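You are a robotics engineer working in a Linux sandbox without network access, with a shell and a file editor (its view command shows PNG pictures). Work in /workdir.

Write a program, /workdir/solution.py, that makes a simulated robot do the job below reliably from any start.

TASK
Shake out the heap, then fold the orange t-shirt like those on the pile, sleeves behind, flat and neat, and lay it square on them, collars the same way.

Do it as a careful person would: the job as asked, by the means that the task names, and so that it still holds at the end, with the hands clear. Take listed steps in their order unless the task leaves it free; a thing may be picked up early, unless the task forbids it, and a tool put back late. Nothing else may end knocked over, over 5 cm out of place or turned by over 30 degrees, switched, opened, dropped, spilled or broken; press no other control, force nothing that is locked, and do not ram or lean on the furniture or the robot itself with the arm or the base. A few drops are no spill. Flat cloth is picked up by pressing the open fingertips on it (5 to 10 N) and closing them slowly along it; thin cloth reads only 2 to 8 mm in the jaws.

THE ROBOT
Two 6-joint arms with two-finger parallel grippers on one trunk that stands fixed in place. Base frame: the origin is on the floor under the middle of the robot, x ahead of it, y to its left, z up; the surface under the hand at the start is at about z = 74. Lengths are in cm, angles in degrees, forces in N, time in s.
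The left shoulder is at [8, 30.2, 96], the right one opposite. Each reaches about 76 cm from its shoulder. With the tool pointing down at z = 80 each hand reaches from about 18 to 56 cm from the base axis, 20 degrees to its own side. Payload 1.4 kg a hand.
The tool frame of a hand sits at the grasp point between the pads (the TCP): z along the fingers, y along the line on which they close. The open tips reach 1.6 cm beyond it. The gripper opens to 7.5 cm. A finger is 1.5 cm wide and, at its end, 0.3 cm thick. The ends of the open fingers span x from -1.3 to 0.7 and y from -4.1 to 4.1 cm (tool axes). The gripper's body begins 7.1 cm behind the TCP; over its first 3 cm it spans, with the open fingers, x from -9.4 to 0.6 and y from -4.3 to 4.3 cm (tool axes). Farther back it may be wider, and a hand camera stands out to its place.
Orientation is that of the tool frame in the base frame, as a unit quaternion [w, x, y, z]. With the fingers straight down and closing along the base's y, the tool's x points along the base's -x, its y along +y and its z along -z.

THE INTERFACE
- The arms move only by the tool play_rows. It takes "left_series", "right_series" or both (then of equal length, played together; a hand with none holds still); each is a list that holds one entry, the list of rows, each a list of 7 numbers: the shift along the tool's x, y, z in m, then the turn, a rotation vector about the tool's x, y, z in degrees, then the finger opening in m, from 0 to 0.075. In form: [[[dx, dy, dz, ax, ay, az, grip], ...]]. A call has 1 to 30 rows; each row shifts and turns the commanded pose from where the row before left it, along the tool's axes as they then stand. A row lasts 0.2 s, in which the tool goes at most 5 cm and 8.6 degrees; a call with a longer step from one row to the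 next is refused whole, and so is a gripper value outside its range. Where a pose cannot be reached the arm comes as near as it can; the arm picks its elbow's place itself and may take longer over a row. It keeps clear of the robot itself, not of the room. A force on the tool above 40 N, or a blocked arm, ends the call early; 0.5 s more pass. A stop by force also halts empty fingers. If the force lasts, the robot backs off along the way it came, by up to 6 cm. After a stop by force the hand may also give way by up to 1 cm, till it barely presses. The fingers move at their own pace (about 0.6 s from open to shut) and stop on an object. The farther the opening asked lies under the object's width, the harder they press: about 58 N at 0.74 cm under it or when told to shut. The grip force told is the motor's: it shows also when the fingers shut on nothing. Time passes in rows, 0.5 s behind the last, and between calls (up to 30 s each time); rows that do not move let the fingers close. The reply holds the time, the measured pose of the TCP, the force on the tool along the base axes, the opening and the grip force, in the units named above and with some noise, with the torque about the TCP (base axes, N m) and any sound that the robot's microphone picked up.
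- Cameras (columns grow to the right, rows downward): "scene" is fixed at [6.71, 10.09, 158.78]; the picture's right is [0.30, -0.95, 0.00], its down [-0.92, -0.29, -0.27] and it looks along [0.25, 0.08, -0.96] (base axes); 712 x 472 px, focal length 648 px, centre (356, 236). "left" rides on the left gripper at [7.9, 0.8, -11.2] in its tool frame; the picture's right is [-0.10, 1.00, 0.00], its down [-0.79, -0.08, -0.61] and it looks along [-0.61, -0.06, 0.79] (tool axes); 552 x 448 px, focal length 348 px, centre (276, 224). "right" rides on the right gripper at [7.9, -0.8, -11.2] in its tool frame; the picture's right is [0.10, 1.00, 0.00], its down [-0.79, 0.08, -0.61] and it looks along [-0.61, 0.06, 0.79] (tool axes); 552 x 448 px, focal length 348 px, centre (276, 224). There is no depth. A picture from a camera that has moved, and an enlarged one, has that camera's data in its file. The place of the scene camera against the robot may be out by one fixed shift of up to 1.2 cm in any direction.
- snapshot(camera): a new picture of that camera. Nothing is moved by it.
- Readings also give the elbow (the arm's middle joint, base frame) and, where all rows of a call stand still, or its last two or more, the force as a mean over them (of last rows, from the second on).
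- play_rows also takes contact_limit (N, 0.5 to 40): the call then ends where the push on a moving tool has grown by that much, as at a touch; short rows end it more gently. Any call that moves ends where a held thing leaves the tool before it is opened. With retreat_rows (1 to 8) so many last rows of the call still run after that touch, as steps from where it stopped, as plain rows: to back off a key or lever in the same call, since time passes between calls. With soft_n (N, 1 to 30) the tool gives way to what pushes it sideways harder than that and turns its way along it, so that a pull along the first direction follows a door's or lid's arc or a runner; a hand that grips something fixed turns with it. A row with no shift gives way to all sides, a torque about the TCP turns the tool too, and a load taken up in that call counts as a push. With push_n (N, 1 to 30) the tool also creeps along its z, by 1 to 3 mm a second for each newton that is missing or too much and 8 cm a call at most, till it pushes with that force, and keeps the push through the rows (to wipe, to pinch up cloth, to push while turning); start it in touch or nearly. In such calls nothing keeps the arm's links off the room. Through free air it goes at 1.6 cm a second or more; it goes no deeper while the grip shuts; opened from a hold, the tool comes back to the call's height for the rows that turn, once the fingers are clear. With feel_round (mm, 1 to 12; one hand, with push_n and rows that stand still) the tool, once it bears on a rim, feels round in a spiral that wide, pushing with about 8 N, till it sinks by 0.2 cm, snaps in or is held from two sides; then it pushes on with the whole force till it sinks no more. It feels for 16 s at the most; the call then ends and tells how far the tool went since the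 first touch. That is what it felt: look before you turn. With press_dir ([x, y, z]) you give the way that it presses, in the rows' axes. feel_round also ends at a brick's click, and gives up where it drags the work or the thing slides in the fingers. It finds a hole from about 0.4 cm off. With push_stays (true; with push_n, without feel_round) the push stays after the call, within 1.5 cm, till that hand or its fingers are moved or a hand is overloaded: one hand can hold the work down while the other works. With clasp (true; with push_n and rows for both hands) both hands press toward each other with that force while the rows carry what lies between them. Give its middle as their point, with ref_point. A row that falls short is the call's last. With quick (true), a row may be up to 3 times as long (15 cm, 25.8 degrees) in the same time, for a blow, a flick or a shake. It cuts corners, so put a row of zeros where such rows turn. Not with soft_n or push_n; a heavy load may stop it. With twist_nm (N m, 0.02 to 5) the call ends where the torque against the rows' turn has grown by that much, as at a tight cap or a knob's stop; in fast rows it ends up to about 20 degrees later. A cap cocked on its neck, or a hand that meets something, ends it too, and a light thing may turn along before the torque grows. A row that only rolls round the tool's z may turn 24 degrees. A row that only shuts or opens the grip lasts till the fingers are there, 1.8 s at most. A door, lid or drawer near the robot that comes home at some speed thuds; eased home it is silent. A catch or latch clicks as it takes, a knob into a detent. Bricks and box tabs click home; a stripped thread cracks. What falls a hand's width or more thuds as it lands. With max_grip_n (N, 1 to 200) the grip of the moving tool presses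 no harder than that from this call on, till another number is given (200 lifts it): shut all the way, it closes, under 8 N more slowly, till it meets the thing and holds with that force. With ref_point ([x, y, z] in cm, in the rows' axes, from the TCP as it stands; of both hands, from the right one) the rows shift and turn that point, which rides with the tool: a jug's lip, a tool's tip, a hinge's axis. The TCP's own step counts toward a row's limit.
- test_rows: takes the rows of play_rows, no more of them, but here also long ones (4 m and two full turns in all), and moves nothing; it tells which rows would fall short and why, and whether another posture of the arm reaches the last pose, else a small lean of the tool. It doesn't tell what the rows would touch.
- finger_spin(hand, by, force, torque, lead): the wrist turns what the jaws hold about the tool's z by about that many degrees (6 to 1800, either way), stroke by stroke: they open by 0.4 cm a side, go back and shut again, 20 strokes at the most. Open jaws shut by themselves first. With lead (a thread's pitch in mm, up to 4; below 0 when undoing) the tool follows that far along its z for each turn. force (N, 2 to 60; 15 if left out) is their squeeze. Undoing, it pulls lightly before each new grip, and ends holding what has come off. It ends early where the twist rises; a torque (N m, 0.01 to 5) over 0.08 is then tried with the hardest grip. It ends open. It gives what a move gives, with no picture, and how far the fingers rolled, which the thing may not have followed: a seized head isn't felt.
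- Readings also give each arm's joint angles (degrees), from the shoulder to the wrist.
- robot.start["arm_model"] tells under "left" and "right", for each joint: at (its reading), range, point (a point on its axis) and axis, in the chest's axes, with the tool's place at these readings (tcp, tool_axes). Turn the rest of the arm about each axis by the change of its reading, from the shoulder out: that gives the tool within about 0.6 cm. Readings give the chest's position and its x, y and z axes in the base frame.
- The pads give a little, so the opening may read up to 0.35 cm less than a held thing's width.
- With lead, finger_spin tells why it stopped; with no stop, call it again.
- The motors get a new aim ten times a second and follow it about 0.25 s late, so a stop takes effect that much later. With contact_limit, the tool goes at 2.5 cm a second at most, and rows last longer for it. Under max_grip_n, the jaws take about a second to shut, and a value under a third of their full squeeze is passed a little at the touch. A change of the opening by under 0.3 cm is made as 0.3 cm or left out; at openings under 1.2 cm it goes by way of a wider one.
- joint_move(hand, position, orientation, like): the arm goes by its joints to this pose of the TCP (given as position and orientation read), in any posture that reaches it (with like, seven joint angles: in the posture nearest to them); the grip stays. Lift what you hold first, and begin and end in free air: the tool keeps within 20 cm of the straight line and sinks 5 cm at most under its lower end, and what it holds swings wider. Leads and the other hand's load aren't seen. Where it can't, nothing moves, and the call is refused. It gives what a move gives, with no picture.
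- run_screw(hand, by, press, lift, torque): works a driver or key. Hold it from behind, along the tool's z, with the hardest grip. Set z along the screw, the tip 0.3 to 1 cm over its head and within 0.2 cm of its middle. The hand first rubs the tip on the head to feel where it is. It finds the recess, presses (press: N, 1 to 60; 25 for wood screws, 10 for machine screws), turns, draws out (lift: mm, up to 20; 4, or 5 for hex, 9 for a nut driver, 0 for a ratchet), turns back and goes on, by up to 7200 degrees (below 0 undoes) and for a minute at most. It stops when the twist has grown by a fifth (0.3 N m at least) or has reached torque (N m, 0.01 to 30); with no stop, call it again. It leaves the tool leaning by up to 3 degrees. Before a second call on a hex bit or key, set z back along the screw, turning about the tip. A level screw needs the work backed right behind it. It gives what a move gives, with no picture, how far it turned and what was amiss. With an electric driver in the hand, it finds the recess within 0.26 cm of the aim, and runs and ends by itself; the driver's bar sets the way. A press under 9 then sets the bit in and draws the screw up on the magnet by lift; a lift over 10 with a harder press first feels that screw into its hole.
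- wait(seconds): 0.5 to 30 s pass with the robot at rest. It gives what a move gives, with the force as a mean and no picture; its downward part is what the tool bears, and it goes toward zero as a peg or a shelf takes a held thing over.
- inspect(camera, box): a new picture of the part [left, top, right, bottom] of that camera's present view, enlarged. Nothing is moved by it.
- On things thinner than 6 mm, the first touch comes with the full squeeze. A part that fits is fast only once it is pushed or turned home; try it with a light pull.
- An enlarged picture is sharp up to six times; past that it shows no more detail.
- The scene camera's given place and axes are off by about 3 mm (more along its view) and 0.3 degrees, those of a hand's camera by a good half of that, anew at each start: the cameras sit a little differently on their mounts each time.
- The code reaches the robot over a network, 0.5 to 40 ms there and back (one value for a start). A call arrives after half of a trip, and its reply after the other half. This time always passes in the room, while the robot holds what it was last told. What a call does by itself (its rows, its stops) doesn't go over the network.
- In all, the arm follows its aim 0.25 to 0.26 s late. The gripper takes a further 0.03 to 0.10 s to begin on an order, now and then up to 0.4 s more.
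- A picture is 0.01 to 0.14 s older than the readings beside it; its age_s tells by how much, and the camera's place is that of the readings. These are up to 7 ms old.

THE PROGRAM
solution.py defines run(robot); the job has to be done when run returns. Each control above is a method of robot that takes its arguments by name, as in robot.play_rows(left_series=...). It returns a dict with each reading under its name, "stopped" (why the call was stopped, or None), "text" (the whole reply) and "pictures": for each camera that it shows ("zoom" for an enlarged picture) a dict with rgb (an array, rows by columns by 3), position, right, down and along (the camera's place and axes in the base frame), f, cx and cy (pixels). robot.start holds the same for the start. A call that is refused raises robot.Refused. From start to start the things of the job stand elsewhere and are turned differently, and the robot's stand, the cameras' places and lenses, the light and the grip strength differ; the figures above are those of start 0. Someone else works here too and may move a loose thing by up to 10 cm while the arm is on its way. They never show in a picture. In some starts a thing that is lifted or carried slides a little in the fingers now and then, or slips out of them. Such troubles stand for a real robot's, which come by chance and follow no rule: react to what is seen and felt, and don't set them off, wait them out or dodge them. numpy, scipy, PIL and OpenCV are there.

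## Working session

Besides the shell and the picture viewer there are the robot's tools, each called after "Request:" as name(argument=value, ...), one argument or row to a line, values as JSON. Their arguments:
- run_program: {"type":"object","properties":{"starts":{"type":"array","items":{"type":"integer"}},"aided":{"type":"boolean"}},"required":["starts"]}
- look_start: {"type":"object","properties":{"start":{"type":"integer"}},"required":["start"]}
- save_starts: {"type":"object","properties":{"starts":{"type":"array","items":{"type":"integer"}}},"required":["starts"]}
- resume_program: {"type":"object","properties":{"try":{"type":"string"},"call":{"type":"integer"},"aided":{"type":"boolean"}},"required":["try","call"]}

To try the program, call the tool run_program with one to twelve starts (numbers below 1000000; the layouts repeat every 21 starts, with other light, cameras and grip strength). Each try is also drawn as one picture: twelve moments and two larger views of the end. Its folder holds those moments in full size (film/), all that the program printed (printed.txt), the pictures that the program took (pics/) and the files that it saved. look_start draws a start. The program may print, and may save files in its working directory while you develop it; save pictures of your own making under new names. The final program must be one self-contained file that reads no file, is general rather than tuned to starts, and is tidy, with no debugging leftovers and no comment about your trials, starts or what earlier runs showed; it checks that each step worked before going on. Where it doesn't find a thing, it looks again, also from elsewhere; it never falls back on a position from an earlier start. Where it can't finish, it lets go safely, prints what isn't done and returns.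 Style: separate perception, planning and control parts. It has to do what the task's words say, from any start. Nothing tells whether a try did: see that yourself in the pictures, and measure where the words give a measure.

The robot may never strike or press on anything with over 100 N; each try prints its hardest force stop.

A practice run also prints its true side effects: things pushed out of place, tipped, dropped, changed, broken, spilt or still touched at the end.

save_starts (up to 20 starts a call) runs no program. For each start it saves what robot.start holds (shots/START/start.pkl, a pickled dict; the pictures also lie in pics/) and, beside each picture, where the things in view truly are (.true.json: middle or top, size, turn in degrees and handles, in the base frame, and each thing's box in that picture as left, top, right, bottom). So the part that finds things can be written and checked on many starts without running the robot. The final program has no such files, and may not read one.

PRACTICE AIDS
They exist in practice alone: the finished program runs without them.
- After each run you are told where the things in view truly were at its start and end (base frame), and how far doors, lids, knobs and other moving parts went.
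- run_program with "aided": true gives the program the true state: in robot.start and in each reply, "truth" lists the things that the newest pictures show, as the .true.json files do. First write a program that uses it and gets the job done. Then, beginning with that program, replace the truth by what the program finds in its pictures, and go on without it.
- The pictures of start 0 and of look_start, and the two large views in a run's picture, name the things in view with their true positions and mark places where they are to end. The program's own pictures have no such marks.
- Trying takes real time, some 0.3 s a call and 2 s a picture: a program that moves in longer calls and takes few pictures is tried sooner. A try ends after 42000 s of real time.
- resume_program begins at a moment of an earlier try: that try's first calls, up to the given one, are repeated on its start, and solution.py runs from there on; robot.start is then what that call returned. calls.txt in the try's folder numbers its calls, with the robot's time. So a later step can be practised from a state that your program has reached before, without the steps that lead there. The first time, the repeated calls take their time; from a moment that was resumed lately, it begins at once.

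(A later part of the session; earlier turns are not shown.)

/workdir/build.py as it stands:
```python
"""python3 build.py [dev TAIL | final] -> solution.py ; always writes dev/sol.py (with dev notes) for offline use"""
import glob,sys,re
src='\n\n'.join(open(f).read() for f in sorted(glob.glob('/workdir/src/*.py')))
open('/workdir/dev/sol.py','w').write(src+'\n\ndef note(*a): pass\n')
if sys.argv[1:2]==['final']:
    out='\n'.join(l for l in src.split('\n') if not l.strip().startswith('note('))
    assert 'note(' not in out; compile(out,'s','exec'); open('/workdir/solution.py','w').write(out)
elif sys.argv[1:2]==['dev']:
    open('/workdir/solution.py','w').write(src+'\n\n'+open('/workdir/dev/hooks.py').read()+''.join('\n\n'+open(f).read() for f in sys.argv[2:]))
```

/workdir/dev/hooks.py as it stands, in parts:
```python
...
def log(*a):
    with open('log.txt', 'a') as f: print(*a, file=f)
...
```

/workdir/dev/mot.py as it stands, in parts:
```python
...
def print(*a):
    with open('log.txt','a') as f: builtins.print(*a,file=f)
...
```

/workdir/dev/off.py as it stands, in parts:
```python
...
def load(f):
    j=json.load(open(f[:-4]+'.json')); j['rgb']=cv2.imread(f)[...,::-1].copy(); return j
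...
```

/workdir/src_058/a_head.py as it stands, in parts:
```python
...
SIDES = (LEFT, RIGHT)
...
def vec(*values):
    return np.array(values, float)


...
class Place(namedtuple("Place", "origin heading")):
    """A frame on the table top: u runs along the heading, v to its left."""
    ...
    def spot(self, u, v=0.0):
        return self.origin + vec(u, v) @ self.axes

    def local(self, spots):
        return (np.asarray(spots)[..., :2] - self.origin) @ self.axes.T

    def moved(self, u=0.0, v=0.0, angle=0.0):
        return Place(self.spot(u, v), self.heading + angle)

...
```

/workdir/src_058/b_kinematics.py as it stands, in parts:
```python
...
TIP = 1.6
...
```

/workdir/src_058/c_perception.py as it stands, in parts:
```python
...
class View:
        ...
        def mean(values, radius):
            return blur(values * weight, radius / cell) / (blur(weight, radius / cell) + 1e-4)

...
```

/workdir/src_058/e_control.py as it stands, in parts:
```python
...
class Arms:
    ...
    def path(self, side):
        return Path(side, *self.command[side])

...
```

```bash
cd /workdir; python3 dev/brief.py 058 | grep -v "LOCAL prepat" | sed 's/own \[\[.*\], \(\[[-0-9., ]*\]\)\] box/neck \1 box/' | cut -c1-330
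```

```text
== 113 R shake L shake R S68 l5 L S60 l5 HEM0.25 L R S45 FLING@116 
    @131 spread (22.8,16.2,-0.6) 47.16 None; L shake R S67 l6 R S77 l1 L S73 l1 HEM0.39 L R S44 FLING@244 
    @252 spread (22.3,16.7,2.0) 47.2 [46.7 -0.3]; L R 
    @282 half (35.6,36.6,-40.0) 35.56 -24.14 19.79 -39.97 15.24 0.82; 
    @288 push [-15. -15.5 0. 1. 19. ] (45.8,-20.4,-22.2) 0.0; 
    @317 half (35.7,36.5,-40.2) 35.74 -24.32 19.73 -39.72 15.08 0.97; L R 
    @344 LOCAL laid neck [15.0, 3.1] box [[13.8, -12.9], [13.0, 14.5], [-19.5, 16.0], [-17.0, -9.2]] 0.29 83.8; 
    @344 laid [-0.2 0.6 -1.2]; 
    @363 LOCAL free neck [14.1, 3.3] box [[12.6, -14.0], [11.7, 14.6], [-20.8, 15.3], [-18.3, -11.7]] 0.3 82.5; 
    @366 packet [-0.8 1. ] [3. 0.1]; 
    @366 TROUBLE job the shirt does not lie square on the pile; 
    @373 push [-15. 15.5 0. -1. 19. ] (43.9,-32.3,4.4) 0.0; 
    @396 LOCAL end neck [15.1, 3.4] box [[-17.9, -10.8], [13.0, -13.8], [13.0, 14.7], [-19.6, 16.3]] 0.3 82.4;
== 114 R shake L shake R S68 l2 L S63 l2 HEM0.49 L R S44 FLING@106 
    @114 spread (21.0,16.3,-5.1) None [44.8 4.6]; L shake R S75 l5 L S68 l2 HEM0.67 L R S44 FLING@195 
    @204 spread (21.8,16.0,-5.4) None [46.8 5. ]; L shake R S76 l2 L S68 l1 HEM0.6 L R S43 FLING@289 
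    @297 spread (21.5,15.5,-5.2) None [47.3 4.8]; L shake R S66 l10 L S61 l10 HEM0.49 L R S42 FLING@379 
    @387 spread (21.8,16.2,-6.4) 50.97 [47.1 5. ]; L shake R R S73 l9 L S58 l4 R S75 l2 L S68 l2 HEM0.49 L R S42 FLING@522 
    @533 spread (21.7,15.2,-6.5) 52.08 None; L shake R S63 l8 L S67 l2 l1 HEM0.72 L R S40 FLING@624 
    @632 spread (21.2,16.5,-7.9) None [46.9 6.1]; L 
    @639 TROUBLE job the shirt would not lie flat; 
    @650 LOCAL end neck [-9.3, 68.9] box [[-13.7, 40.6], [-2.8, 58.5], [-26.6, 79.7], [-38.4, 66.2]] 0.26 87.8;
== 115 R shake L shake R S71 l11 L S48 l7 l7 hem- 
    @105 TROUBLE hem the hem does not lie straight; L shake R shake L S63 l25 l11 shake R S66 l17 l4 shake L S67 l18 l7 L S39 shake R S68 l0 HEM0.4 L R S43 FLING@312 
    @320 spread (22.8,15.3,0.8) 45.42 [46.2 -0.8]; L R 
    @344 half (34.6,37.4,-38.7) 37.32 -22.7 25.09 -40.67 18.45 -1.56; 
    @348 push [-11.2 -15.5 0. 1. 17. ] (55.9,-13.2,-2.4) 16.44; 
    @366 TROUBLE job the pile could not be brought within reach of both hands; 
    @373 push [-11.2 15.5 0. -1. 15. ] (58.2,-25.4,13.8) 0.59; 
    @392 LOCAL end neck [3.5, 20.7] box [[-19.0, 12.4], [27.2, 48.8], [5.6, 63.7], [-31.5, 35.0]] 0.52 78.3;
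== 116 R shake L shake R S62 l22 l6 L S68 l0 HEM0.52 L R S41 FLING@116 
    @130 spread (21.2,16.2,1.3) 47.18 None; L shake R S67 l8 R S73 l4 L S65 l1 HEM0.39 L R S42 FLING@236 
    @249 spread (22.0,15.0,3.0) 47.22 [46.8 0.6]; L R 
    @279 half (34.9,37.2,-37.2) 37.63 -22.68 25.22 -40.72 17.64 -1.35; 
    @286 push [-15. -15.5 0. 1. 15. ] (46.9,-24.2,-30.2) 0.06; 
    @313 half (34.9,37.2,-37.4) 37.62 -22.79 25.03 -40.39 17.57 -1.25; L R L [clearance carry<take_side_line<lay_on_pile 1.9] 
    @348 LOCAL laid neck [14.4, 1.9] box [[13.8, -12.7], [11.0, 14.7], [-21.9, 14.9], [-16.2, -17.0]] 0.32 84.9; 
    @348 laid [-3. -1.3 -1.2]; 
    @362 LOCAL laid neck [16.7, 3.1] box [[16.7, -11.7], [14.1, 14.0], [-20.8, 14.1], [-13.1, -17.2]] 0.31 85.3; 
    @362 laid [-0.4 -0.9 12.2]; 
    @377 LOCAL laid neck [16.9, 2.1] box [[14.5, -13.6], [14.8, 13.9], [-18.6, 17.4], [-14.8, -14.2]] 0.32 85.5; 
    @377 laid [-0.4 0. -1.2]; 
    @395 LOCAL free neck [17.2, 2.9] box [[15.5, -13.2], [18.5, 10.6], [-18.8, 17.4], [-14.1, -14.3]] 0.33 84.1; 
    @398 packet [-0.7 0.2] [2.6 1.9]; 
    @405 push [-15. 15.5 0. -1. 15. ] (42.7,-33.2,-8.4) 0.59; 
    @425 LOCAL end neck [16.9, 2.2] box [[14.8, -13.8], [18.2, 9.9], [-19.0, 16.9], [-14.8, -14.3]] 0.32 84.1;
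== 118 R shake L shake R S69 l12 L S68 l2 HEM0.37 L R S44 FLING@115 
    @124 spread (22.8,15.7,4.6) 46.86 [46.4 -0.8]; L R 
    @150 half (36.0,36.3,-35.1) 36.41 -23.51 24.97 -37.59 16.38 -0.67; 
    @155 push [-15. -15.5 0. 1. 19. ] (44.5,-18.3,-17.4) 0.33; 
    @181 half (36.1,36.2,-35.8) 36.27 -23.6 23.23 -37.28 16.32 -0.48; L R 
    @209 LOCAL laid neck [15.3, 1.4] box [[14.3, -10.9], [13.9, 13.1], [-20.9, 14.9], [-15.0, -14.9]] 0.31 84.4; 
    @209 laid [-0.9 -0.2 2.8]; 
    @228 LOCAL free neck [15.4, 1.0] box [[14.5, -12.5], [13.5, 12.9], [-21.2, 13.5], [-16.4, -15.5]] 0.32 82.8; 
    @231 packet [-0.9 0.1] [2.4 3.5]; 
    @238 push [-19. 2.9 1. 0. 3.5] (45.0,-17.6,-21.1) 109.74; [reach travel<_feel_table<push_pile right [20.4 -5.3 80. ] 7 -4.2] 
    @241 TROUBLE push out of reach; [reach travel<park<fit_pile right [20. -5.2 84.1] 7 -4.4] 
    @243 LOCAL end neck [15.3, 1.4] box [[13.9, -12.1], [13.8, 13.2], [-20.8, 15.2], [-17.1, -14.0]] 0.32 82.8;
== 119 R shake L shake R S58 l-6 shake L L S66 l14 l2 L S66 l-8 l14 HEM0.24 L R S47 FLING@170 
    @185 spread (22.0,14.8,4.9) 46.63 None; L L 
    @202 TROUBLE spread the fingers caught no cloth; R shake L L 
    @234 TROUBLE hem the fingers caught no cloth; shake L S72 l11 l10 
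    @276 TROUBLE hem a corner of the shirt is not where it was put; shake L S65 l-6 l-7 
    @316 TROUBLE hem a corner of the shirt is not where it was put; shake L S73 l11 R S73 l-7 
    @375 TROUBLE hem a corner of the shirt is not where it was put; shake L S70 l-2 HEM0.34 L R S43 FLING@426 
    @441 spread (21.3,15.4,5.6) 45.62 None; L shake R S66 l6 R S80 l1 L S70 l2 HEM0.33 L R S45 FLING@549 
    @561 spread (21.6,9.4,13.7) 47.48 [48.6 -5.6]; L shake R S69 l14 l6 L S52 l-6 shake R S54 l-6 
    @672 TROUBLE job the hem was not found; 
    @682 LOCAL end neck [2.1, 43.9] box [[-1.5, 45.4], [17.2, 39.9], [22.6, 75.5], [16.8, 79.0]] 0.19 87.6;
== 120 R shake L shake R S63 l28 l8 
    @87 TROUBLE hem a corner of the shirt is not where it was put; shake L S63 l8 HEM0.57 L R S40 FLING@147 
    @162 spread (21.6,17.5,-2.3) 46.95 None; L shake R S68 l9 R S80 l12 shake L S81 l2 L S70 l2 HEM0.46 L R S44 FLING@309 
    @322 spread (21.1,18.4,-11.1) 49.7 [48.3 3.1]; L R 
    @347 half (35.5,36.6,-36.5) 33.88 -25.53 20.67 -30.96 13.29 2.74; 
    @347 TROUBLE job the fold across is not neat; 
    @351 LOCAL end neck [7.0, 54.8] box [[-9.2, 29.5], [16.9, 68.9], [-12.3, 88.9], [-34.1, 45.2]] 0.51 76.6;
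== 121 R shake L shake R S78 l-1 L S58 l2 HEM0.56 L R S40 FLING@107 
    @119 spread (21.6,16.0,-2.5) 45.73 [49.3 -0.1]; L R 
    @142 half (35.9,36.4,-38.7) 34.29 -24.29 23.47 -40.74 14.3 0.42; 
    @147 push [-15. -15.5 0. 1. 23. ] (48.4,-16.5,-12.4) 2.81; 
    @169 half (35.9,36.4,-38.7) 34.29 -24.29 23.47 -40.74 14.3 0.42; L R L [clearance carry<take_side_line<lay_on_pile 1.3] 
    @204 LOCAL laid neck [14.8, 0.8] box [[14.3, -13.2], [11.1, 16.0], [-19.9, 14.7], [-14.7, -11.8]] 0.29 84.4; 
    @204 laid [-0.6 -0.3 2.2]; [clearance let_go<lay_on_pile<fold 1.9] 
    @222 LOCAL free neck [14.9, 1.6] box [[15.1, -13.0], [10.9, 16.6], [-20.5, 15.0], [-15.9, -13.3]] 0.31 83.0; 
    @225 packet [-0.9 -0.1] [2.3 1.4]; 
    @232 push [-15. 15.5 0. -1. 21. ] (50.2,-30.5,16.7) 0.69; 
    @256 LOCAL end neck [15.3, 0.0] box [[-16.4, -13.0], [14.6, -14.5], [12.2, 15.3], [-19.2, 15.7]] 0.31 82.9;
== 122 R shake L shake R S65 l30 l16 shake L S69 l-1 L S70 l-0 HEM0.38 L R S46 FLING@152 
    @166 spread (21.7,15.8,1.7) 46.69 None; L shake R S68 l2 R S80 l-0 L S70 l1 HEM0.65 L R S45 FLING@279 
    @291 spread (21.8,15.0,1.9) 46.94 [43.6 -0.5]; L shake R S75 l2 L S69 l1 HEM0.3 L R S45 FLING@379 
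    @391 spread (21.6,15.1,1.3) 46.93 [48.2 -0.3]; L R 
    @417 half (35.4,36.8,-36.3) 36.14 -23.23 24.02 -39.25 15.85 -0.67; 
    @423 push [-15. -15.5 0. 1. 19. ] (47.1,-24.6,-30.1) 0.06; 
    @448 half (35.4,36.8,-36.1) 36.12 -23.12 24.01 -39.09 15.78 -0.67; L R 
    @477 LOCAL laid neck [15.7, 1.5] box [[12.9, -13.8], [13.5, 14.5], [-20.3, 14.7], [-16.0, -12.3]] 0.3 84.3; 
    @477 laid [0. 0. 0.]; 
    @496 LOCAL free neck [15.7, 1.8] box [[13.9, -14.2], [13.2, 14.6], [-20.4, 14.7], [-15.1, -16.0]] 0.32 82.1; 
    @500 packet [-0.4 0.2] [1.5 1.4]; 
    @508 push [-11.2 15.5 0. -1. 15. ] (43.6,-35.5,-9.0) 0.62; 
    @528 LOCAL end neck [15.8, 1.8] box [[13.7, -14.2], [13.5, 14.7], [-20.0, 15.3], [-15.3, -15.5]] 0.31 82.1;
== 123 R shake L shake R S63 l4 L S58 l-0 HEM0.5 L R S46 FLING@107 
    @121 spread (21.3,15.4,-0.4) 44.4 None; L shake R S66 l7 R S76 l2 L S73 l-1 HEM0.56 L R S42 FLING@227 
    @239 spread (20.5,16.9,-0.1) 46.65 [46.7 0.8]; L R 
    @265 half (34.8,37.2,-37.8) 37.68 -23.98 24.26 -38.81 17.05 0.17; 
    @269 push [11.2 15.5 0. -1. 7. ] (40.1,-41.2,3.3) 276.91; 
    @285 push [-11.2 -15.5 0. 1. 27. ] (44.3,-20.7,-28.8) 0.82; 
    @311 half (34.8,37.2,-37.9) 37.74 -23.93 24.27 -39.41 17.13 0.17; L R 
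    @339 LOCAL laid neck [16.2, 1.9] box [[15.8, -10.3], [17.0, 9.8], [-22.0, 14.3], [-17.1, -10.9]] 0.31 84.8; 
    @339 laid [-0.9 -0.9 5.8]; 
    @354 LOCAL laid neck [16.6, 1.0] box [[15.5, -11.1], [17.6, 8.9], [-21.0, 16.3], [-18.3, -9.2]] 0.31 84.3; 
    @354 laid [-0.6 -0.8 -1.2]; 
    @372 LOCAL free neck [16.9, 1.6] box [[16.2, -10.8], [18.0, 9.5], [-21.0, 15.7], [-16.6, -12.6]] 0.32 83.3; 
    @375 packet [-0.9 -0.3] [2.7 3. ]; 
    @375 TROUBLE job the shirt does not lie square on the pile; 
    @382 push [-15. 15.5 0. -1. 23. ] (39.8,-36.0,-0.4) 2.16; 
    @403 LOCAL end neck [16.5, 1.0] box [[15.3, -11.3], [17.6, 8.9], [-21.3, 16.0], [-17.5, -12.2]] 0.32 83.3;
== 124 R shake L shake R S79 l2 L S68 l3 HEM0.32 L R S46 FLING@108 
    @114 spread (22.8,16.2,1.1) 47.17 [47.2 -0.3]; L R 
    @137 half (35.9,36.3,-37.6) 36.31 -24.0 24.01 -38.07 16.19 0.46; 
    @140 push [-15. -15.5 0. 1. 23. ] (44.6,-16.1,-9.2) 2.09; 
    @165 half (35.9,36.3,-37.6) 36.3 -24.0 24.04 -38.09 16.19 0.46; L R 
    @193 LOCAL laid neck [16.5, 2.5] box [[15.3, -9.7], [14.0, 14.5], [-19.7, 14.6], [-14.2, -12.0]] 0.29 84.0; 
    @193 laid [1.5 0.6 5.8]; 
    @208 LOCAL laid neck [15.1, 1.5] box [[15.0, -9.5], [12.7, 14.0], [-20.2, 15.0], [-19.3, -8.3]] 0.29 83.9; 
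    @208 laid [-0.5 0.1 4.2]; [clearance let_go<lay_on_pile<fold 1.6] 
    @227 LOCAL free neck [15.0, 1.3] box [[15.0, -9.9], [12.3, 13.7], [-20.7, 13.8], [-19.2, -12.1]] 0.3 83.3; 
    @230 packet [-1.3 0.1] [2.1 1.4]; 
    @237 push [-15. 15.5 0. -1. 25. ] (45.7,-30.9,26.4) 0.48; 
    @261 LOCAL end neck [15.0, 1.5] box [[-19.4, -11.2], [14.8, -9.7], [12.6, 13.9], [-20.4, 14.9]] 0.3 83.3;
== 125 R shake L shake R S68 l7 shake L S69 l7 R S70 l-1 HEM0.47 L R S42 FLING@138 
    @149 spread (21.9,15.3,3.7) 45.05 None; L shake R S65 l5 R S77 l3 L S69 l3 HEM0.46 L R S44 FLING@250 
    @259 spread (21.4,15.6,2.8) 47.24 [47.2 -0.5]; L R 
    @288 half (36.2,36.1,-38.6) 36.04 -23.52 24.82 -42.58 15.86 -1.53; 
    @297 push [-15. -15.5 0. 1. 19. ] (52.3,-24.1,-35.8) 0.48; 
    @327 half (36.2,36.1,-38.5) 36.03 -23.53 24.81 -41.98 15.86 -1.53; L R 
    @356 LOCAL laid neck [13.9, 1.5] box [[12.6, -14.0], [15.7, 8.9], [-21.3, 16.8], [-18.6, -9.9]] 0.3 83.7; 
    @356 laid [0. 0. 0.]; 
    @375 LOCAL free neck [13.9, 2.7] box [[13.9, -13.3], [15.4, 10.0], [-22.0, 16.6], [-17.9, -11.0]] 0.31 83.8; 
    @379 packet [-1.1 0.3] [2.8 1.4]; 
    @379 TROUBLE job the shirt does not lie square on the pile; 
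    @387 push [-15. 15.5 0. -1. 19. ] (46.0,-34.8,-8.4) 1.68; 
    @408 LOCAL end neck [14.1, 1.7] box [[13.5, -14.2], [15.8, 9.0], [-21.3, 16.6], [-17.0, -12.2]] 0.31 83.8;
```

```bash
cd /workdir; cat tmp/pk3.py; rm -f tmp/m.png; python3 build.py; python3 tmp/pk3.py '058_start*' | cut -c1-200; python3 -c "
from PIL import Image; print(Image.open('/workdir/tmp/m.png').size)"
```

```text
import sys; sys.path.insert(0,'/workdir/dev')
from sheet import *
ims=[]
for d in sorted(sum((glob.glob(f'/workdir/runs/{p}') for p in sys.argv[1:]),[])):
    run=d.split('/')[-1]; R=run_views(run)
    rs=[r for r in R if not r['zoom'] and 'check_packet' in r['who']]
    if not rs: continue
    P=None
    for r in rs:
        T=[x for x in r['truth'] or [] if x['name'].startswith('folded') and x['centre'][2]>77]
        P=Place(vec(*T[0]['centre'][:2]),T[0]['yaw']+90) if T else P or pile_of(r)
        if r['camera']=='scene' or 'look_at' in r['who']:
            im=on_pile(r,P,s=9,z=81); cv2.putText(im,run.split('start')[1]+' #%d '%r['call']+r['camera'],(4,14),0,.5,(255,255,255),1); ims.append(im)
show(ims,min(4,len(ims)))
(1584, 1800)
```

View /workdir/tmp/m.png

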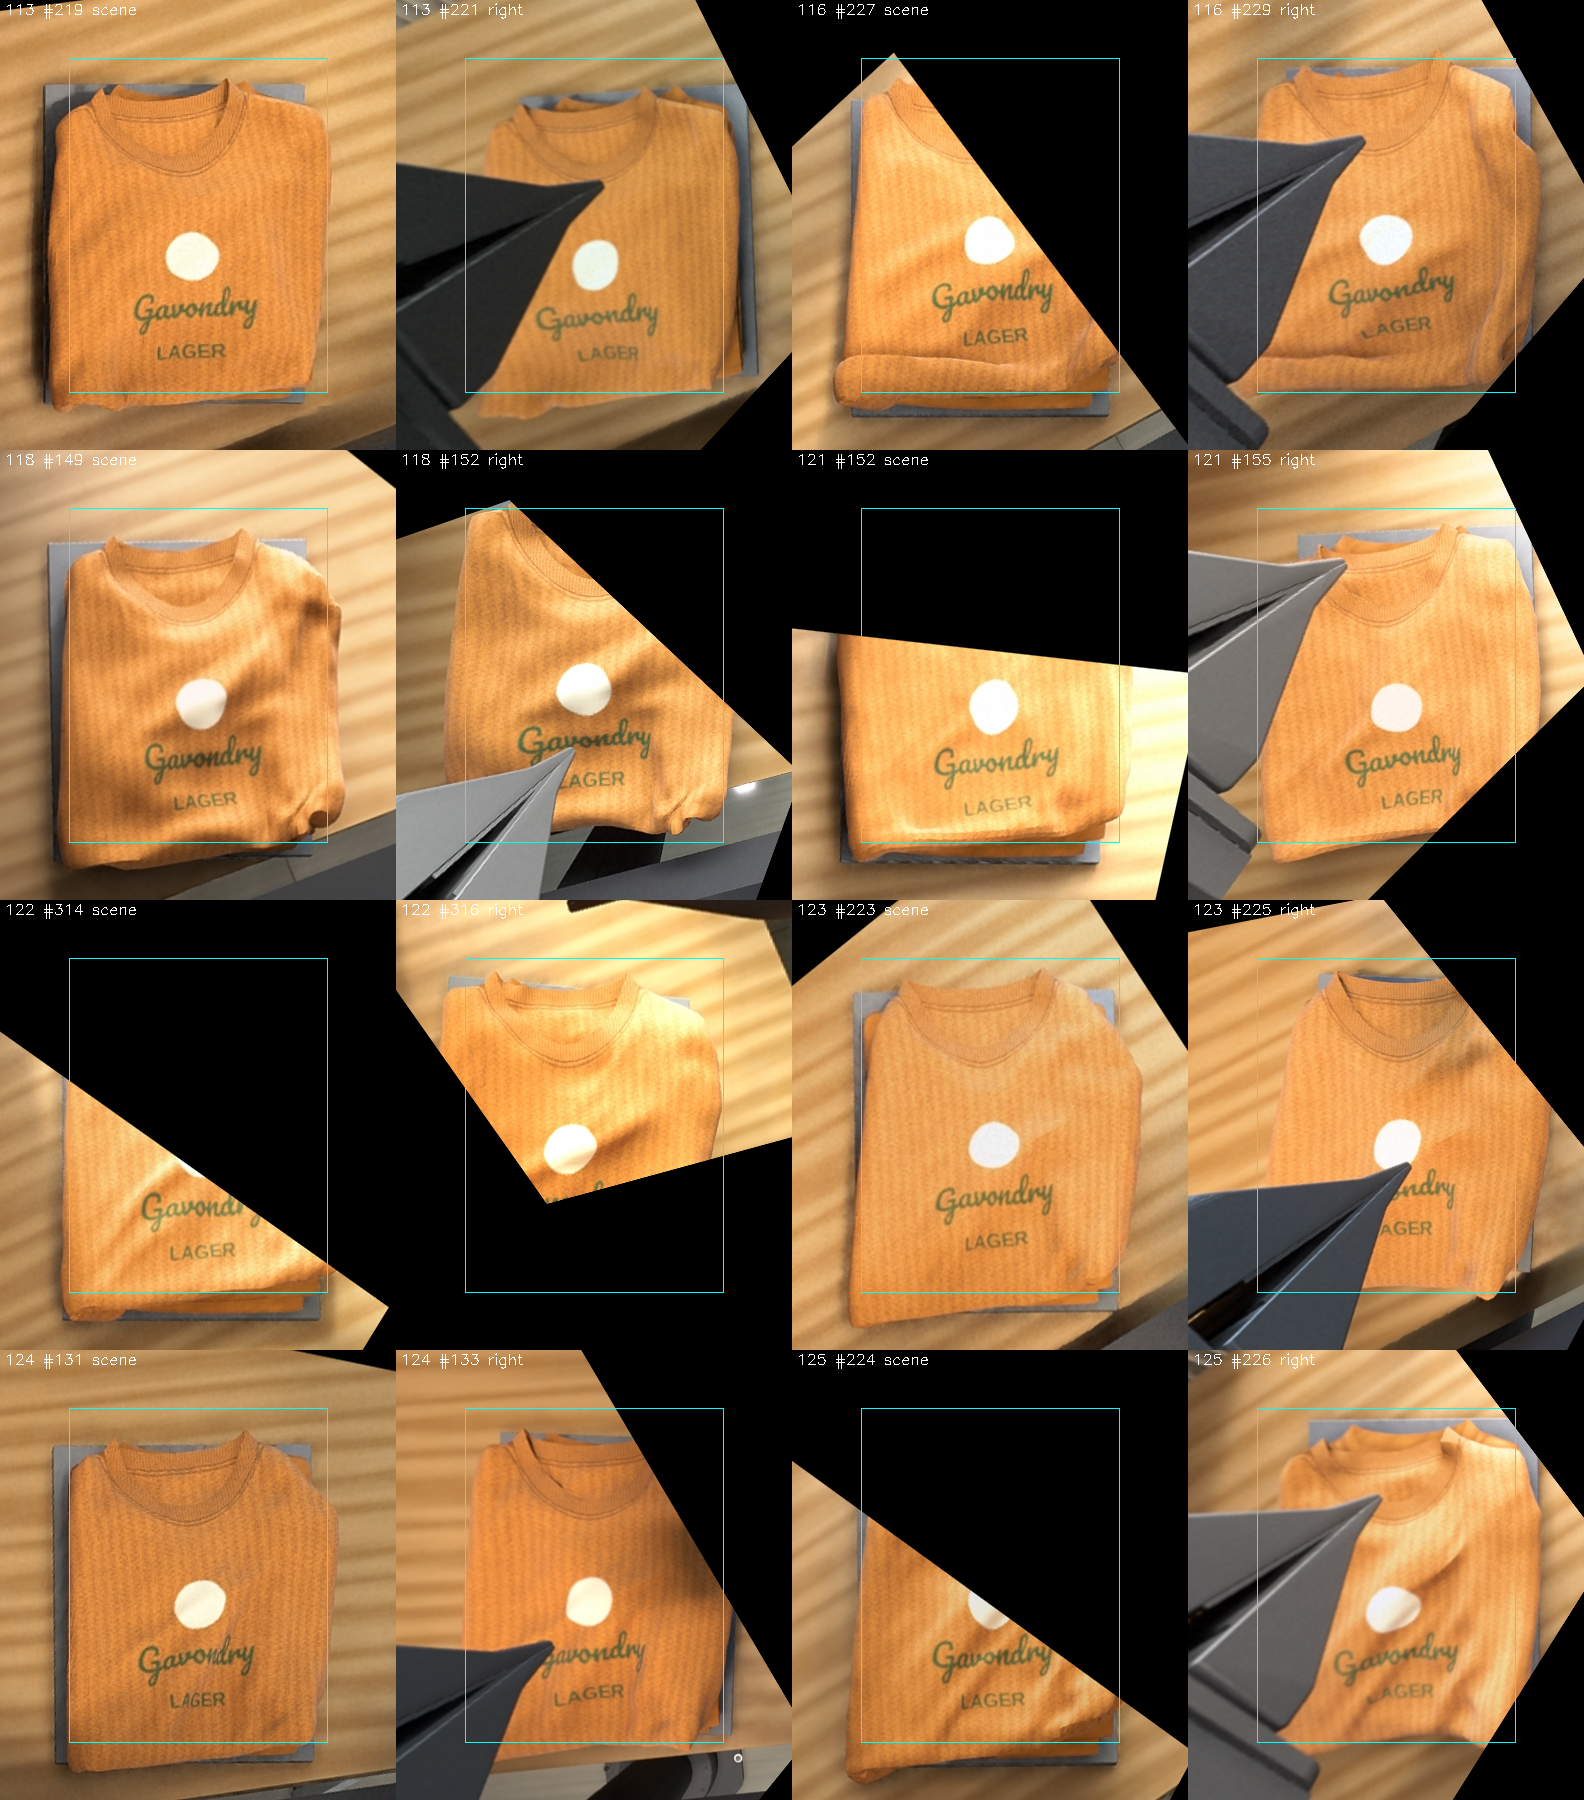

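```bash
cd /workdir; rm -f tmp/m.png; python3 tmp/lp.py 058 | cut -c1-220; for s in 113 116 118 121 122 123 124 125; do echo $s; grep "press_and_close<pinch<take_side_line\|carry<lay_on_pile\|carry<take_side" runs/058_start$s/log.txt | cut -c1-220 | sed 's/\[carry<lay_on_pile<fold\]//; s/\[press_and_close<pinch<take_side_line\]/PINCH/; s/\[carry<take_side_line<lay_on_pile\]//' | head -7 | awk 'NR<=2||NR>=4'; done
```

```text
113 gap 0.74 want [  2.1 -14.3] in fold frame [  2.3 -13.4] shift [0.  0.8] read [  2.3 -14.8] z 74.6 yaw -18 lean [14. -5.] e[ 2.4 -0.5  1. ] F[ 1  0 13]
116 gap 0.42 want [  2.2 -14.3] in fold frame [  1.5 -14.8] shift [-0.2 -0.4] read [  2.3 -13.6] z 74.1 yaw -29 lean [13. -7.] e[ 2.5 -0.3  0.6] F[ 3  0 -1]
118 gap 0.57 want [  2.1 -14.3] in fold frame [  1.8 -14.4] shift [0.1 0.2] read [  2.  -13.7] z 74.1 yaw -13 lean [15. -3.] e[ 2.6 -0.   0.6] F[2 1 4]
121 gap 0.46 want [  2.2 -14.3] in fold frame [  1.7 -13.5] shift [-0.5 -0.3] read [  3.5 -13.1] z 74.8 yaw -17 lean [21. -6.] e[ 3.7 -0.2  1.3] F[ 0  2 11]
122 gap 0.57 want [  2.2 -14.3] in fold frame [  1.5 -14.3] shift [-0.1 -0.4] read [  2.7 -13.8] z 74.2 yaw -20 lean [14. -5.] e[ 2.6 -0.6  0.6] F[3 0 3]
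123 gap 0.62 want [  2.2 -14.3] in fold frame [  1.8 -13.7] shift [-0.6 -1. ] read [  3.5 -12.5] z 74.3 yaw -18 lean [14. -5.] e[ 3.1 -0.2  0.8] F[1 1 6]
124 gap 0.73 want [  2.2 -14.3] in fold frame [  2.1 -13.7] shift [0.1 0.7] read [  2.6 -13.8] z 74.6 yaw -11 lean [15. -3.] e[ 3.2 -0.1  1.1] F[2 1 7]
125 gap 0.63 want [  2.2 -14.3] in fold frame [  1.4 -14.9] shift [0.6 0.2] read [  2.4 -13.2] z 74.6 yaw -19 lean [14. -5.] e[ 3.4 -0.2  1. ] F[ 0  1 10]
113
#198 PINCH 92s t=325.7 | l [28.3 24.6 76.2] e[ 2.4 -0.5  1. ] 5d F[ 1  0 13] g0.74 | r [45.4  7.4 76. ] e[1.8 1.7 4.7] 6d F[-5 -5 11] g0.7
#199  81s t=330.0 | l [ 31.1  29.7 122.4] e[-0.2 -0.  -1.1] 3d F[-1 -2 -4] g0.7 | r [ 49.7  13.3 120. ] e[-0.2  0.3 -2.9] 4d F[2 2 0] g0.32
#201  49s t=335.5 | l [ 27.2 -20.5 126.2] e[1.3 0.6 0.3] 2d F[ 4 -1  1] g0.66 | r [ 50.  -33.2 126.1] e[-1.2  1.2  0.2] 3d F[-7  6 -7] g0.32
#202  159s t=342.2 | l [ 34.3  -6.4 101.3] e[ 1.4 -0.2  1.6] 4d F[ 2 -2  1] g0.62 | r [ 57.  -18.2  98.6] e[-0.9  0.9 -0.9] 3d F[5 2 3] g0.3
#203  81s t=344.9 | l [ 26.5 -24.9  83.8] e[ 1.4 -0.3  1.8] 3d F[-1 10  1] g0.62 | r [ 49.4 -36.8  82.9] e[-1.5  0.3  0.9] 4d F[-2  1  1] g0.3
116
#190 PINCH 80s t=321.6 | l [27.5 25.5 75.6] e[ 2.5 -0.3  0.6] 5d F[ 3  0 -1] g0.42 | r [43.8 10.2 75.9] e[2.8 2.8 4.5] 9d F[4 6 9] g0.75
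#194 PINCH 98s t=328.4 | l [28.3 24.6 75.5] e[ 2.7 -0.4  0.7] 6d F[3 0 3] g0.49
#195  87s t=332.6 | l [ 30.6  28.1 122.6] e[-0.3 -0.4 -0.8] 3d F[ 0 -1 -4] g0.48 | r [ 46.9  14.  120.6] e[-0.2  0.6 -2.2] 4d F[-1  1 -1] g0.73
#196  97s t=336.2 | l [ 36.7  -8.5 125.7] e[ 0.7  1.  -0.2] 2d F[0 0 0] g0.46 | r [ 53.3 -22.5 126. ] e[-0.4  0.4  0.1] 1d F[-7  3 -7] g0.73
#197  68s t=338.8 | l [ 27.9 -21.3 121.7] e[ 1.7  1.  -1.2] 4d F[ 1  5 -8] g0.46 | r [ 46.  -34.8 122.7] e[-0.9  2.1 -0.6] 6d F[-1  2  1] g0.72
#198  218s t=345.6 | l [ 34.9 -10.5  99.5] e[ 0.7 -0.2  1.5] 2d F[3 0 1] g0.46 | r [ 53.5 -24.2  96.7] e[-1.2  0.8 -1.2] 5d F[5 1 1] g0.72
118
#127 PINCH 89s t=190.1 | l [29.1 24.3 75.7] e[ 2.6 -0.   0.6] 6d F[2 1 4] g0.57 | r [46.8 10.6 76.8] e[3.  3.4 6.1] 11d F[-5 -4 11] g0.62
#128  95s t=194.3 | l [ 31.7  27.8 122.3] e[-0.4 -0.2 -1.2] 3d F[ 0  2 -4] g0.54 | r [ 50.   13.9 119.4] e[-0.   0.8 -3.2] 5d F[ 0  0 -2] g0.43
#130  50s t=199.5 | l [ 23.3 -16.4 125.3] e[ 1.1  0.7 -0.7] 3d F[3 0 0] g0.51 | r [ 45.1 -28.2 126.1] e[-0.6  1.3 -0.1] 4d F[-4  2 -4] g0.43
#131  129s t=206.2 | l [ 29.8  -2.7 100.6] e[ 0.5 -0.1  0.9] 2d F[1 0 1] g0.35 | r [ 51.9 -14.3  98.2] e[-0.9  0.7 -1.2] 5d F[7 2 2] g0.43
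#132  71s t=209.0 | l [ 22.  -20.9  83.6] e[ 0.8 -0.1  1.5] 2d F[2 1 1] g0.35 | r [ 44.4 -32.3  82.9] e[-1.   0.3  0.9] 3d F[1 1 2] g0.43
121
#126 PINCH 102s t=177.7 | l [30.3 25.5 76.2] e[ 3.7 -0.2  1.3] 7d F[ 0  2 11] g0.46 | r [45.4  9.5 76.1] e[2.6 2.1 5.1] 9d F[-1  2 11] g0.7
#130 PINCH 106s t=184.8 | l [30.9 23.8 76.3] e[ 3.4 -0.8  1.7] 7d F[ 0  1 16] g0.78
#131  109s t=189.0 | l [ 32.4  28.  122.3] e[-0.5 -0.4 -1.2] 3d F[-1  0 -2] g0.72 | r [ 48.3  14.1 119.6] e[ 0.   0.1 -3.3] 5d F[ 1  1 -2] g0.66
#132  69s t=192.5 | l [ 38.8  -6.3 124.6] e[ 0.7  0.1 -1.4] 3d F[ 6 -3  7] g0.7 | r [ 57.4 -13.7 125.4] e[-0.1  0.  -0.4] 2d F[-6  0 -5] g0.67
#133  58s t=195.3 | l [ 33.1 -20.9 122.1] e[ 0.9  0.6 -0.8] 2d F[-1  7 -6] g0.7 | r [ 54.7 -28.8 122.5] e[-0.6  0.9 -0.5] 3d F[-6  4 -6] g0.66
#134  165s t=202.0 | l [36.8 -8.8 98.1] e[0.8 0.2 1.1] 2d F[ 1 -1  0] g0.7 | r [ 58.3 -16.4  95.4] e[-0.7  0.5 -1.4] 3d F[7 0 1] g0.66
122
#293 PINCH 52s t=456.9 | l [28.7 24.8 75.8] e[ 2.6 -0.6  0.6] 6d F[3 0 3] g0.57 | r [45.5 10.5 76.3] e[2.6 3.2 5.4] 10d F[ 1  5 11] g0.65
#294  48s t=461.1 | l [ 31.3  28.3 122.5] e[-0.2 -0.4 -0.9] 3d F[ 0 -1 -3] g0.53 | r [ 48.7  14.  119.7] e[-0.   0.5 -3.1] 5d F[ 0 -1 -2] g0.61
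#296  26s t=468.2 | l [ 29.2 -22.8 122.6] e[ 1.5  0.6 -0.4] 3d F[-1  7 -7] g0.49 | r [ 48.6 -37.  122.8] e[-0.7  1.4 -0.4] 5d F[-4  4 -4] g0.61
#297  83s t=474.8 | l [ 36.  -11.6  99.5] e[ 0.7 -0.4  1.4] 2d F[ 2 -2  1] g0.49 | r [ 56.  -25.5  96.9] e[-1.2  0.8 -1.1] 5d F[6 1 2] g0.49
#298  33s t=477.4 | l [ 27.6 -27.   83.7] e[ 1.3 -0.3  1.7] 4d F[-2  8  0] g0.49 | r [ 47.8 -40.8  82.5] e[-1.   0.7  0.6] 3d F[-7  6  0] g0.49
123
#196 PINCH 90s t=319.4 | l [29.7 26.1 75.9] e[ 3.1 -0.2  0.8] 6d F[1 1 6] g0.62 | r [44.8 10.4 75.9] e[2.4 2.3 5. ] 8d F[-4 -3 11] g0.67
#197  74s t=323.7 | l [ 30.8  29.1 122.2] e[-0.3 -0.3 -1.3] 3d F[ 0 -1 -3] g0.48 | r [ 47.7  14.8 119.6] e[-0.4  0.4 -3.2] 5d F[-1 -2 -3] g0.62
#199  48s t=329.8 | l [ 26.  -18.6 125.3] e[ 1.8  0.4 -0.6] 3d F[ 0  5 -8] g0.46 | r [ 43.7 -33.2 125.7] e[-1.   2.  -0.5] 6d F[-1  3  0] g0.6
#200  122s t=336.5 | l [ 35.   -6.7 100.9] e[ 1.2 -0.8  1.2] 4d F[2 0 0] g0.46 | r [ 52.7 -21.1  98. ] e[-1.7  1.1 -1.4] 6d F[6 2 2] g0.48
#201  62s t=339.3 | l [ 24.9 -23.4  84.3] e[ 2.1 -1.   2.2] 5d F[2 0 2] g0.46 | r [ 42.7 -37.4  83.2] e[-1.3  0.8  1.2] 4d F[0 2 3] g0.48
#204  79s t=342.5 | l [ 32.4 -10.1 119.9] e[ 1.  -0.4 -1.4] 3d F[ 3 -4  0] g0.46 | r [ 50.2 -23.9 120.1] e[-0.8  1.  -1.2] 4d F[-2  2 -3] g0.48
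124
#104 PINCH 92s t=173.8 | l [29.6 24.6 76.2] e[ 3.2 -0.1  1.1] 7d F[2 1 7] g0.73 | r [46.9 10.2 76.2] e[2.9 3.  5.5] 10d F[ 2  5 12] g0.69
#105  86s t=178.2 | l [ 32.   28.4 122.2] e[-0.2 -0.3 -1.2] 3d F[ 0 -1 -3] g0.69 | r [ 50.1  14.  120.1] e[-0.1  0.6 -2.6] 4d F[-3 -1 -3] g0.66
#107  44s t=184.4 | l [ 25.6 -19.5 125.4] e[ 1.4  0.8 -0.5] 3d F[ 3  3 -2] g0.63 | r [ 49.  -25.9 125.2] e[-1.   1.1 -0.9] 4d F[-6  3 -6] g0.63
#108  140s t=191.1 | l [ 29.2  -4.3 100.6] e[1.1 0.1 0.9] 3d F[2 0 1] g0.63 | r [ 52.  -10.8  97.6] e[-1.4  0.3 -1.9] 5d F[6 3 2] g0.63
#109  72s t=193.8 | l [ 26.4 -23.6  83.6] e[1.8 0.1 1.6] 3d F[0 4 1] g0.63 | r [ 49.9 -29.9  82.4] e[-0.6  0.3  0.4] 3d F[-9  2  0] g0.63
#112  86s t=197.2 | l [ 28.5  -8.9 119.8] e[ 0.8 -0.3 -1.5] 3d F[ 5 -4  6] g0.59 | r [ 50.9 -14.5 119.4] e[-0.7  0.6 -1.8] 5d F[-2  1 -3] g0.63
125
#203 PINCH 80s t=335.1 | l [28.6 24.6 76.1] e[ 3.4 -0.2  1. ] 7d F[ 0  1 10] g0.63 | r [44.5  7.3 76.1] e[2.2 1.3 4.8] 7d F[ 1  2 11] g0.69
#204  86s t=339.3 | l [ 30.5  27.7 122.4] e[-0.4 -0.4 -1.1] 3d F[ 0  0 -3] g0.49 | r [ 48.3  11.5 120.5] e[-0.1  0.2 -2.4] 4d F[ 1  0 -1] g0.63
#206  135s t=347.5 | l [ 32.2 -20.1 121.1] e[ 1.5 -0.7 -1.8] 3d F[ 6 -9  4] g0.46 | r [ 51.2 -36.3 121.9] e[-0.6  1.4 -1.3] 5d F[-2  4 -4] g0.63
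#207  244s t=354.2 | l [40.5 -9.3 99.6] e[ 0.9 -0.9  1.5] 4d F[ 3 -2  1] g0.46 | r [ 60.  -25.2  97.5] e[-0.9  1.3 -0.4] 3d F[4 1 1] g0.63
#208  110s t=356.7 | l [ 29.6 -23.4  83.3] e[ 1.  -0.5  1.4] 3d F[-2  8  1] g0.46 | r [ 49.1 -39.5  82.3] e[-1.7  1.1  0.4] 5d F[0 2 0] g0.63
```

View /workdir/tmp/m.png

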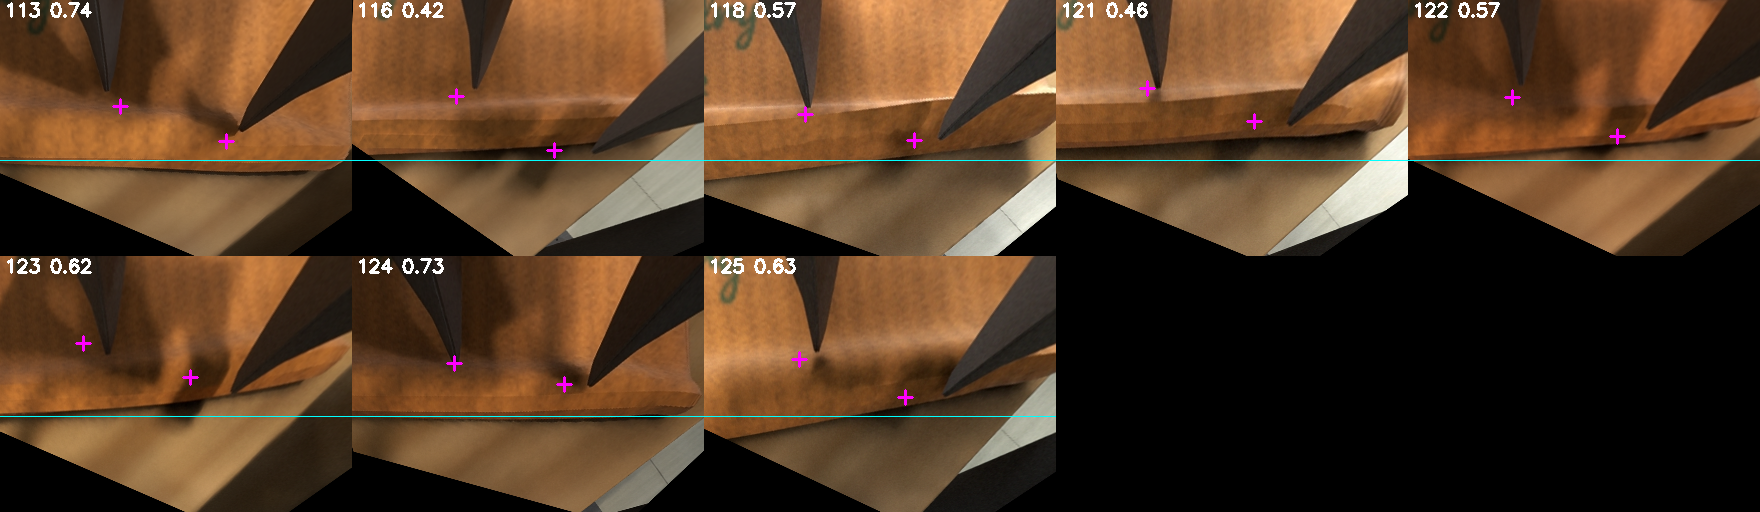

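```bash
cd /workdir; cat > tmp/lay1.py <<'E'
import sys,re,glob,pickle; sys.path.insert(0,'/workdir/dev')
from off import *
rows={}
for p in sys.argv[1:]:
  for d in sorted(glob.glob(f'/workdir/runs/{p}_start*')):
    L=open(d+'/log.txt').read().split('\n'); 
    ks=[k for k,l in enumerate(L) if '[carry<take_side_line' in l]
    if not ks: continue
    ck=pickle.load(open(d+'/ck.pkl','rb')); V=pickle.load(open(d+'/views.pkl','rb'))
    def tips(l):
        t=float(re.search(r' t=([\d.]+)',l).group(1)); _,key,st=[c for c in ck if c[0]==t][0]
        return [vec(*key[3*i:3*i+3])+TIP*st['command'][s][1][:,2] for i,s in enumerate(SIDES)],st
    k=ks[0]; half=[x for x in L[:k] if x.strip().startswith('half')][-1]; w=list(map(float,re.findall(r'-?[\d.]+',half)))
    fold=Place(vec(*w[:2]),w[2]); top=Place(fold.spot(w[7],w[8]),w[6]).moved(-w[7])
    pin,_=tips([l for l in L[:k] if 'press_and_close' in l][-1])
    e=[i for i in range(k,len(L)) if L[i].strip().startswith('laid')]
    if not e: continue
    mv=[l for l in L[k:e[0]] if '[carry<lay_on_pile' in l]; call=int(mv[-1][1:].split()[0])
    tv=[v for v in V if v['call']<call and v['truth'] and any(x['name'].startswith('folded') and x['centre'][2]>77 for x in v['truth'])][-1]
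    P=[x for x in tv['truth'] if x['name'].startswith('folded') and x['centre'][2]>77][0]; P=Place(vec(*P['centre'][:2]),P['yaw']+90)
    bt=[x for v in V if v['call']<int(L[k][1:].split()[0]) for x in v['truth'] or [] if x['name']=='orange t-shirt'][-1]
    t=[x for v in V if v['call']>call for x in v['truth'] or [] if x['name']=='orange t-shirt'][0]
    C=P.local(np.array(t['corners'])); C=[C[(C@d_).argmax()] for d_ in ((-1,1),(-1,-1),(1,-1),(1,1))]
    end,st=tips(mv[-1]); B=Place(*st['job']['pile'][1:])
    r=np.concatenate([[w[7],w[6]-w[2]],top.local(vec(*bt['neck'])),top.local(pin[0]),top.local(pin[1]),[*P.local(B.origin),B.heading-P.heading],P.local(end[0]),P.local(end[1]),*C,P.local(vec(*t['neck'])),P.local(vec(*t['centre']))])
    rows.setdefault(p,[]).append(r)
    fmt='u %4.1f k-f %4.1f nk %4.1f %4.1f|pin %3.1f %5.1f %4.1f %5.1f|bel %4.1f %4.1f %4.1f|end %5.1f %5.1f %4.1f %5.1f|NL %5.1f %4.1f NR %5.1f %5.1f FR %4.1f %5.1f FL %4.1f %4.1f|nk %4.1f %4.1f|c %4.1f %4.1f'
    print(d[-3:],fmt%tuple(r))
  print('avg',fmt%tuple(np.mean(rows[p],0))); print('std',fmt%tuple(np.std(rows[p],0)))
E
python3 tmp/lay1.py 052 053 054 058 2>&1 | tail -40
```

```text
100 u 16.3 k-f  1.0 nk 36.8  1.1|pin 1.7 -14.5 25.5 -14.8|bel -0.9 -0.6 -1.7|end -19.8 -14.3  4.6 -14.6|NL -21.9 13.3 NR -21.2 -13.7 FR 11.6 -13.5 FL 12.0 13.3|nk 14.2  1.0|c -5.1 -1.2
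t88 u 16.6 k-f  1.0 nk 36.6  0.8|pin 1.5 -14.4 23.9 -15.4|bel -1.5 -0.4 -1.1|end -20.3 -14.7  3.0 -14.7|NL -23.0 12.4 NR -21.3 -14.6 FR 11.1 -13.3 FL 10.0 14.8|nk 12.9  1.0|c -6.0 -1.9
t89 u 16.2 k-f  0.5 nk 35.3 -0.8|pin 0.8 -14.7 25.1 -15.9|bel -0.1  0.4 -0.5|end -18.8 -13.3  5.7 -13.4|NL -19.2 13.7 NR -18.7 -13.1 FR 17.9  -7.9 FL 12.1 16.2|nk 15.7 -0.0|c -3.0 -0.3
t90 u 15.4 k-f -2.0 nk 35.5 -3.1|pin 5.6 -13.2 23.9 -15.4|bel -1.1  0.1 -1.4|end -18.2 -13.4  3.1 -14.2|NL -23.2 13.7 NR -17.9 -12.4 FR 12.3 -12.5 FL  9.4 14.3|nk 12.6 -1.4|c -5.2 -0.8
t93 u 15.8 k-f -2.5 nk 35.5  0.8|pin 2.0 -13.5 25.7 -14.4|bel -0.1 -0.3 -0.3|end -18.8 -13.6  5.9 -14.4|NL -22.6 13.3 NR -17.5 -16.0 FR 13.3 -12.3 FL 10.0 13.8|nk 13.4  0.1|c -5.1 -1.0
t94 u 16.3 k-f  2.0 nk 34.8  0.8|pin 1.7 -12.9 25.9 -15.3|bel  0.0 -0.5 -2.1|end -19.6 -13.4  5.9 -14.0|NL -21.4 13.0 NR -20.3 -13.3 FR 11.8 -14.8 FL  9.6 14.7|nk 12.3  0.8|c -5.9 -0.9
t97 u 15.2 k-f  3.0 nk 35.5  0.9|pin -0.0 -14.0 25.4 -13.5|bel -0.3  0.0  0.9|end -19.6 -13.6  7.9 -14.3|NL -20.4  9.1 NR -20.3 -14.4 FR 12.8 -13.9 FL 13.9 11.5|nk 15.7  1.4|c -3.0 -2.5
avg u 16.0 k-f  0.4 nk 35.7  0.1|pin 1.9 -13.9 25.1 -15.0|bel -0.6 -0.2 -0.9|end -19.3 -13.8  5.1 -14.2|NL -21.7 12.7 NR -19.6 -13.9 FR 13.0 -12.6 FL 11.0 14.1|nk 13.8  0.4|c -4.8 -1.2
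std u  0.5 k-f  1.9 nk  0.7  1.4|pin 1.6   0.7  0.8   0.8|bel  0.5  0.3  0.9|end   0.7   0.5  1.6   0.4|NL   1.3  1.5 NR   1.4   1.1 FR  2.1   2.1 FL  1.6  1.4|nk  1.3  0.9|c  1.2  0.7
Traceback (most recent call last):
  File "/workdir/tmp/lay1.py", line 6, in <module>
    L=open(d+'/log.txt').read().split('\n');
      ~~~~^^^^^^^^^^^^^^
FileNotFoundError: [Errno 2] No such file or directory: '/workdir/runs/053_start88/log.txt'
```

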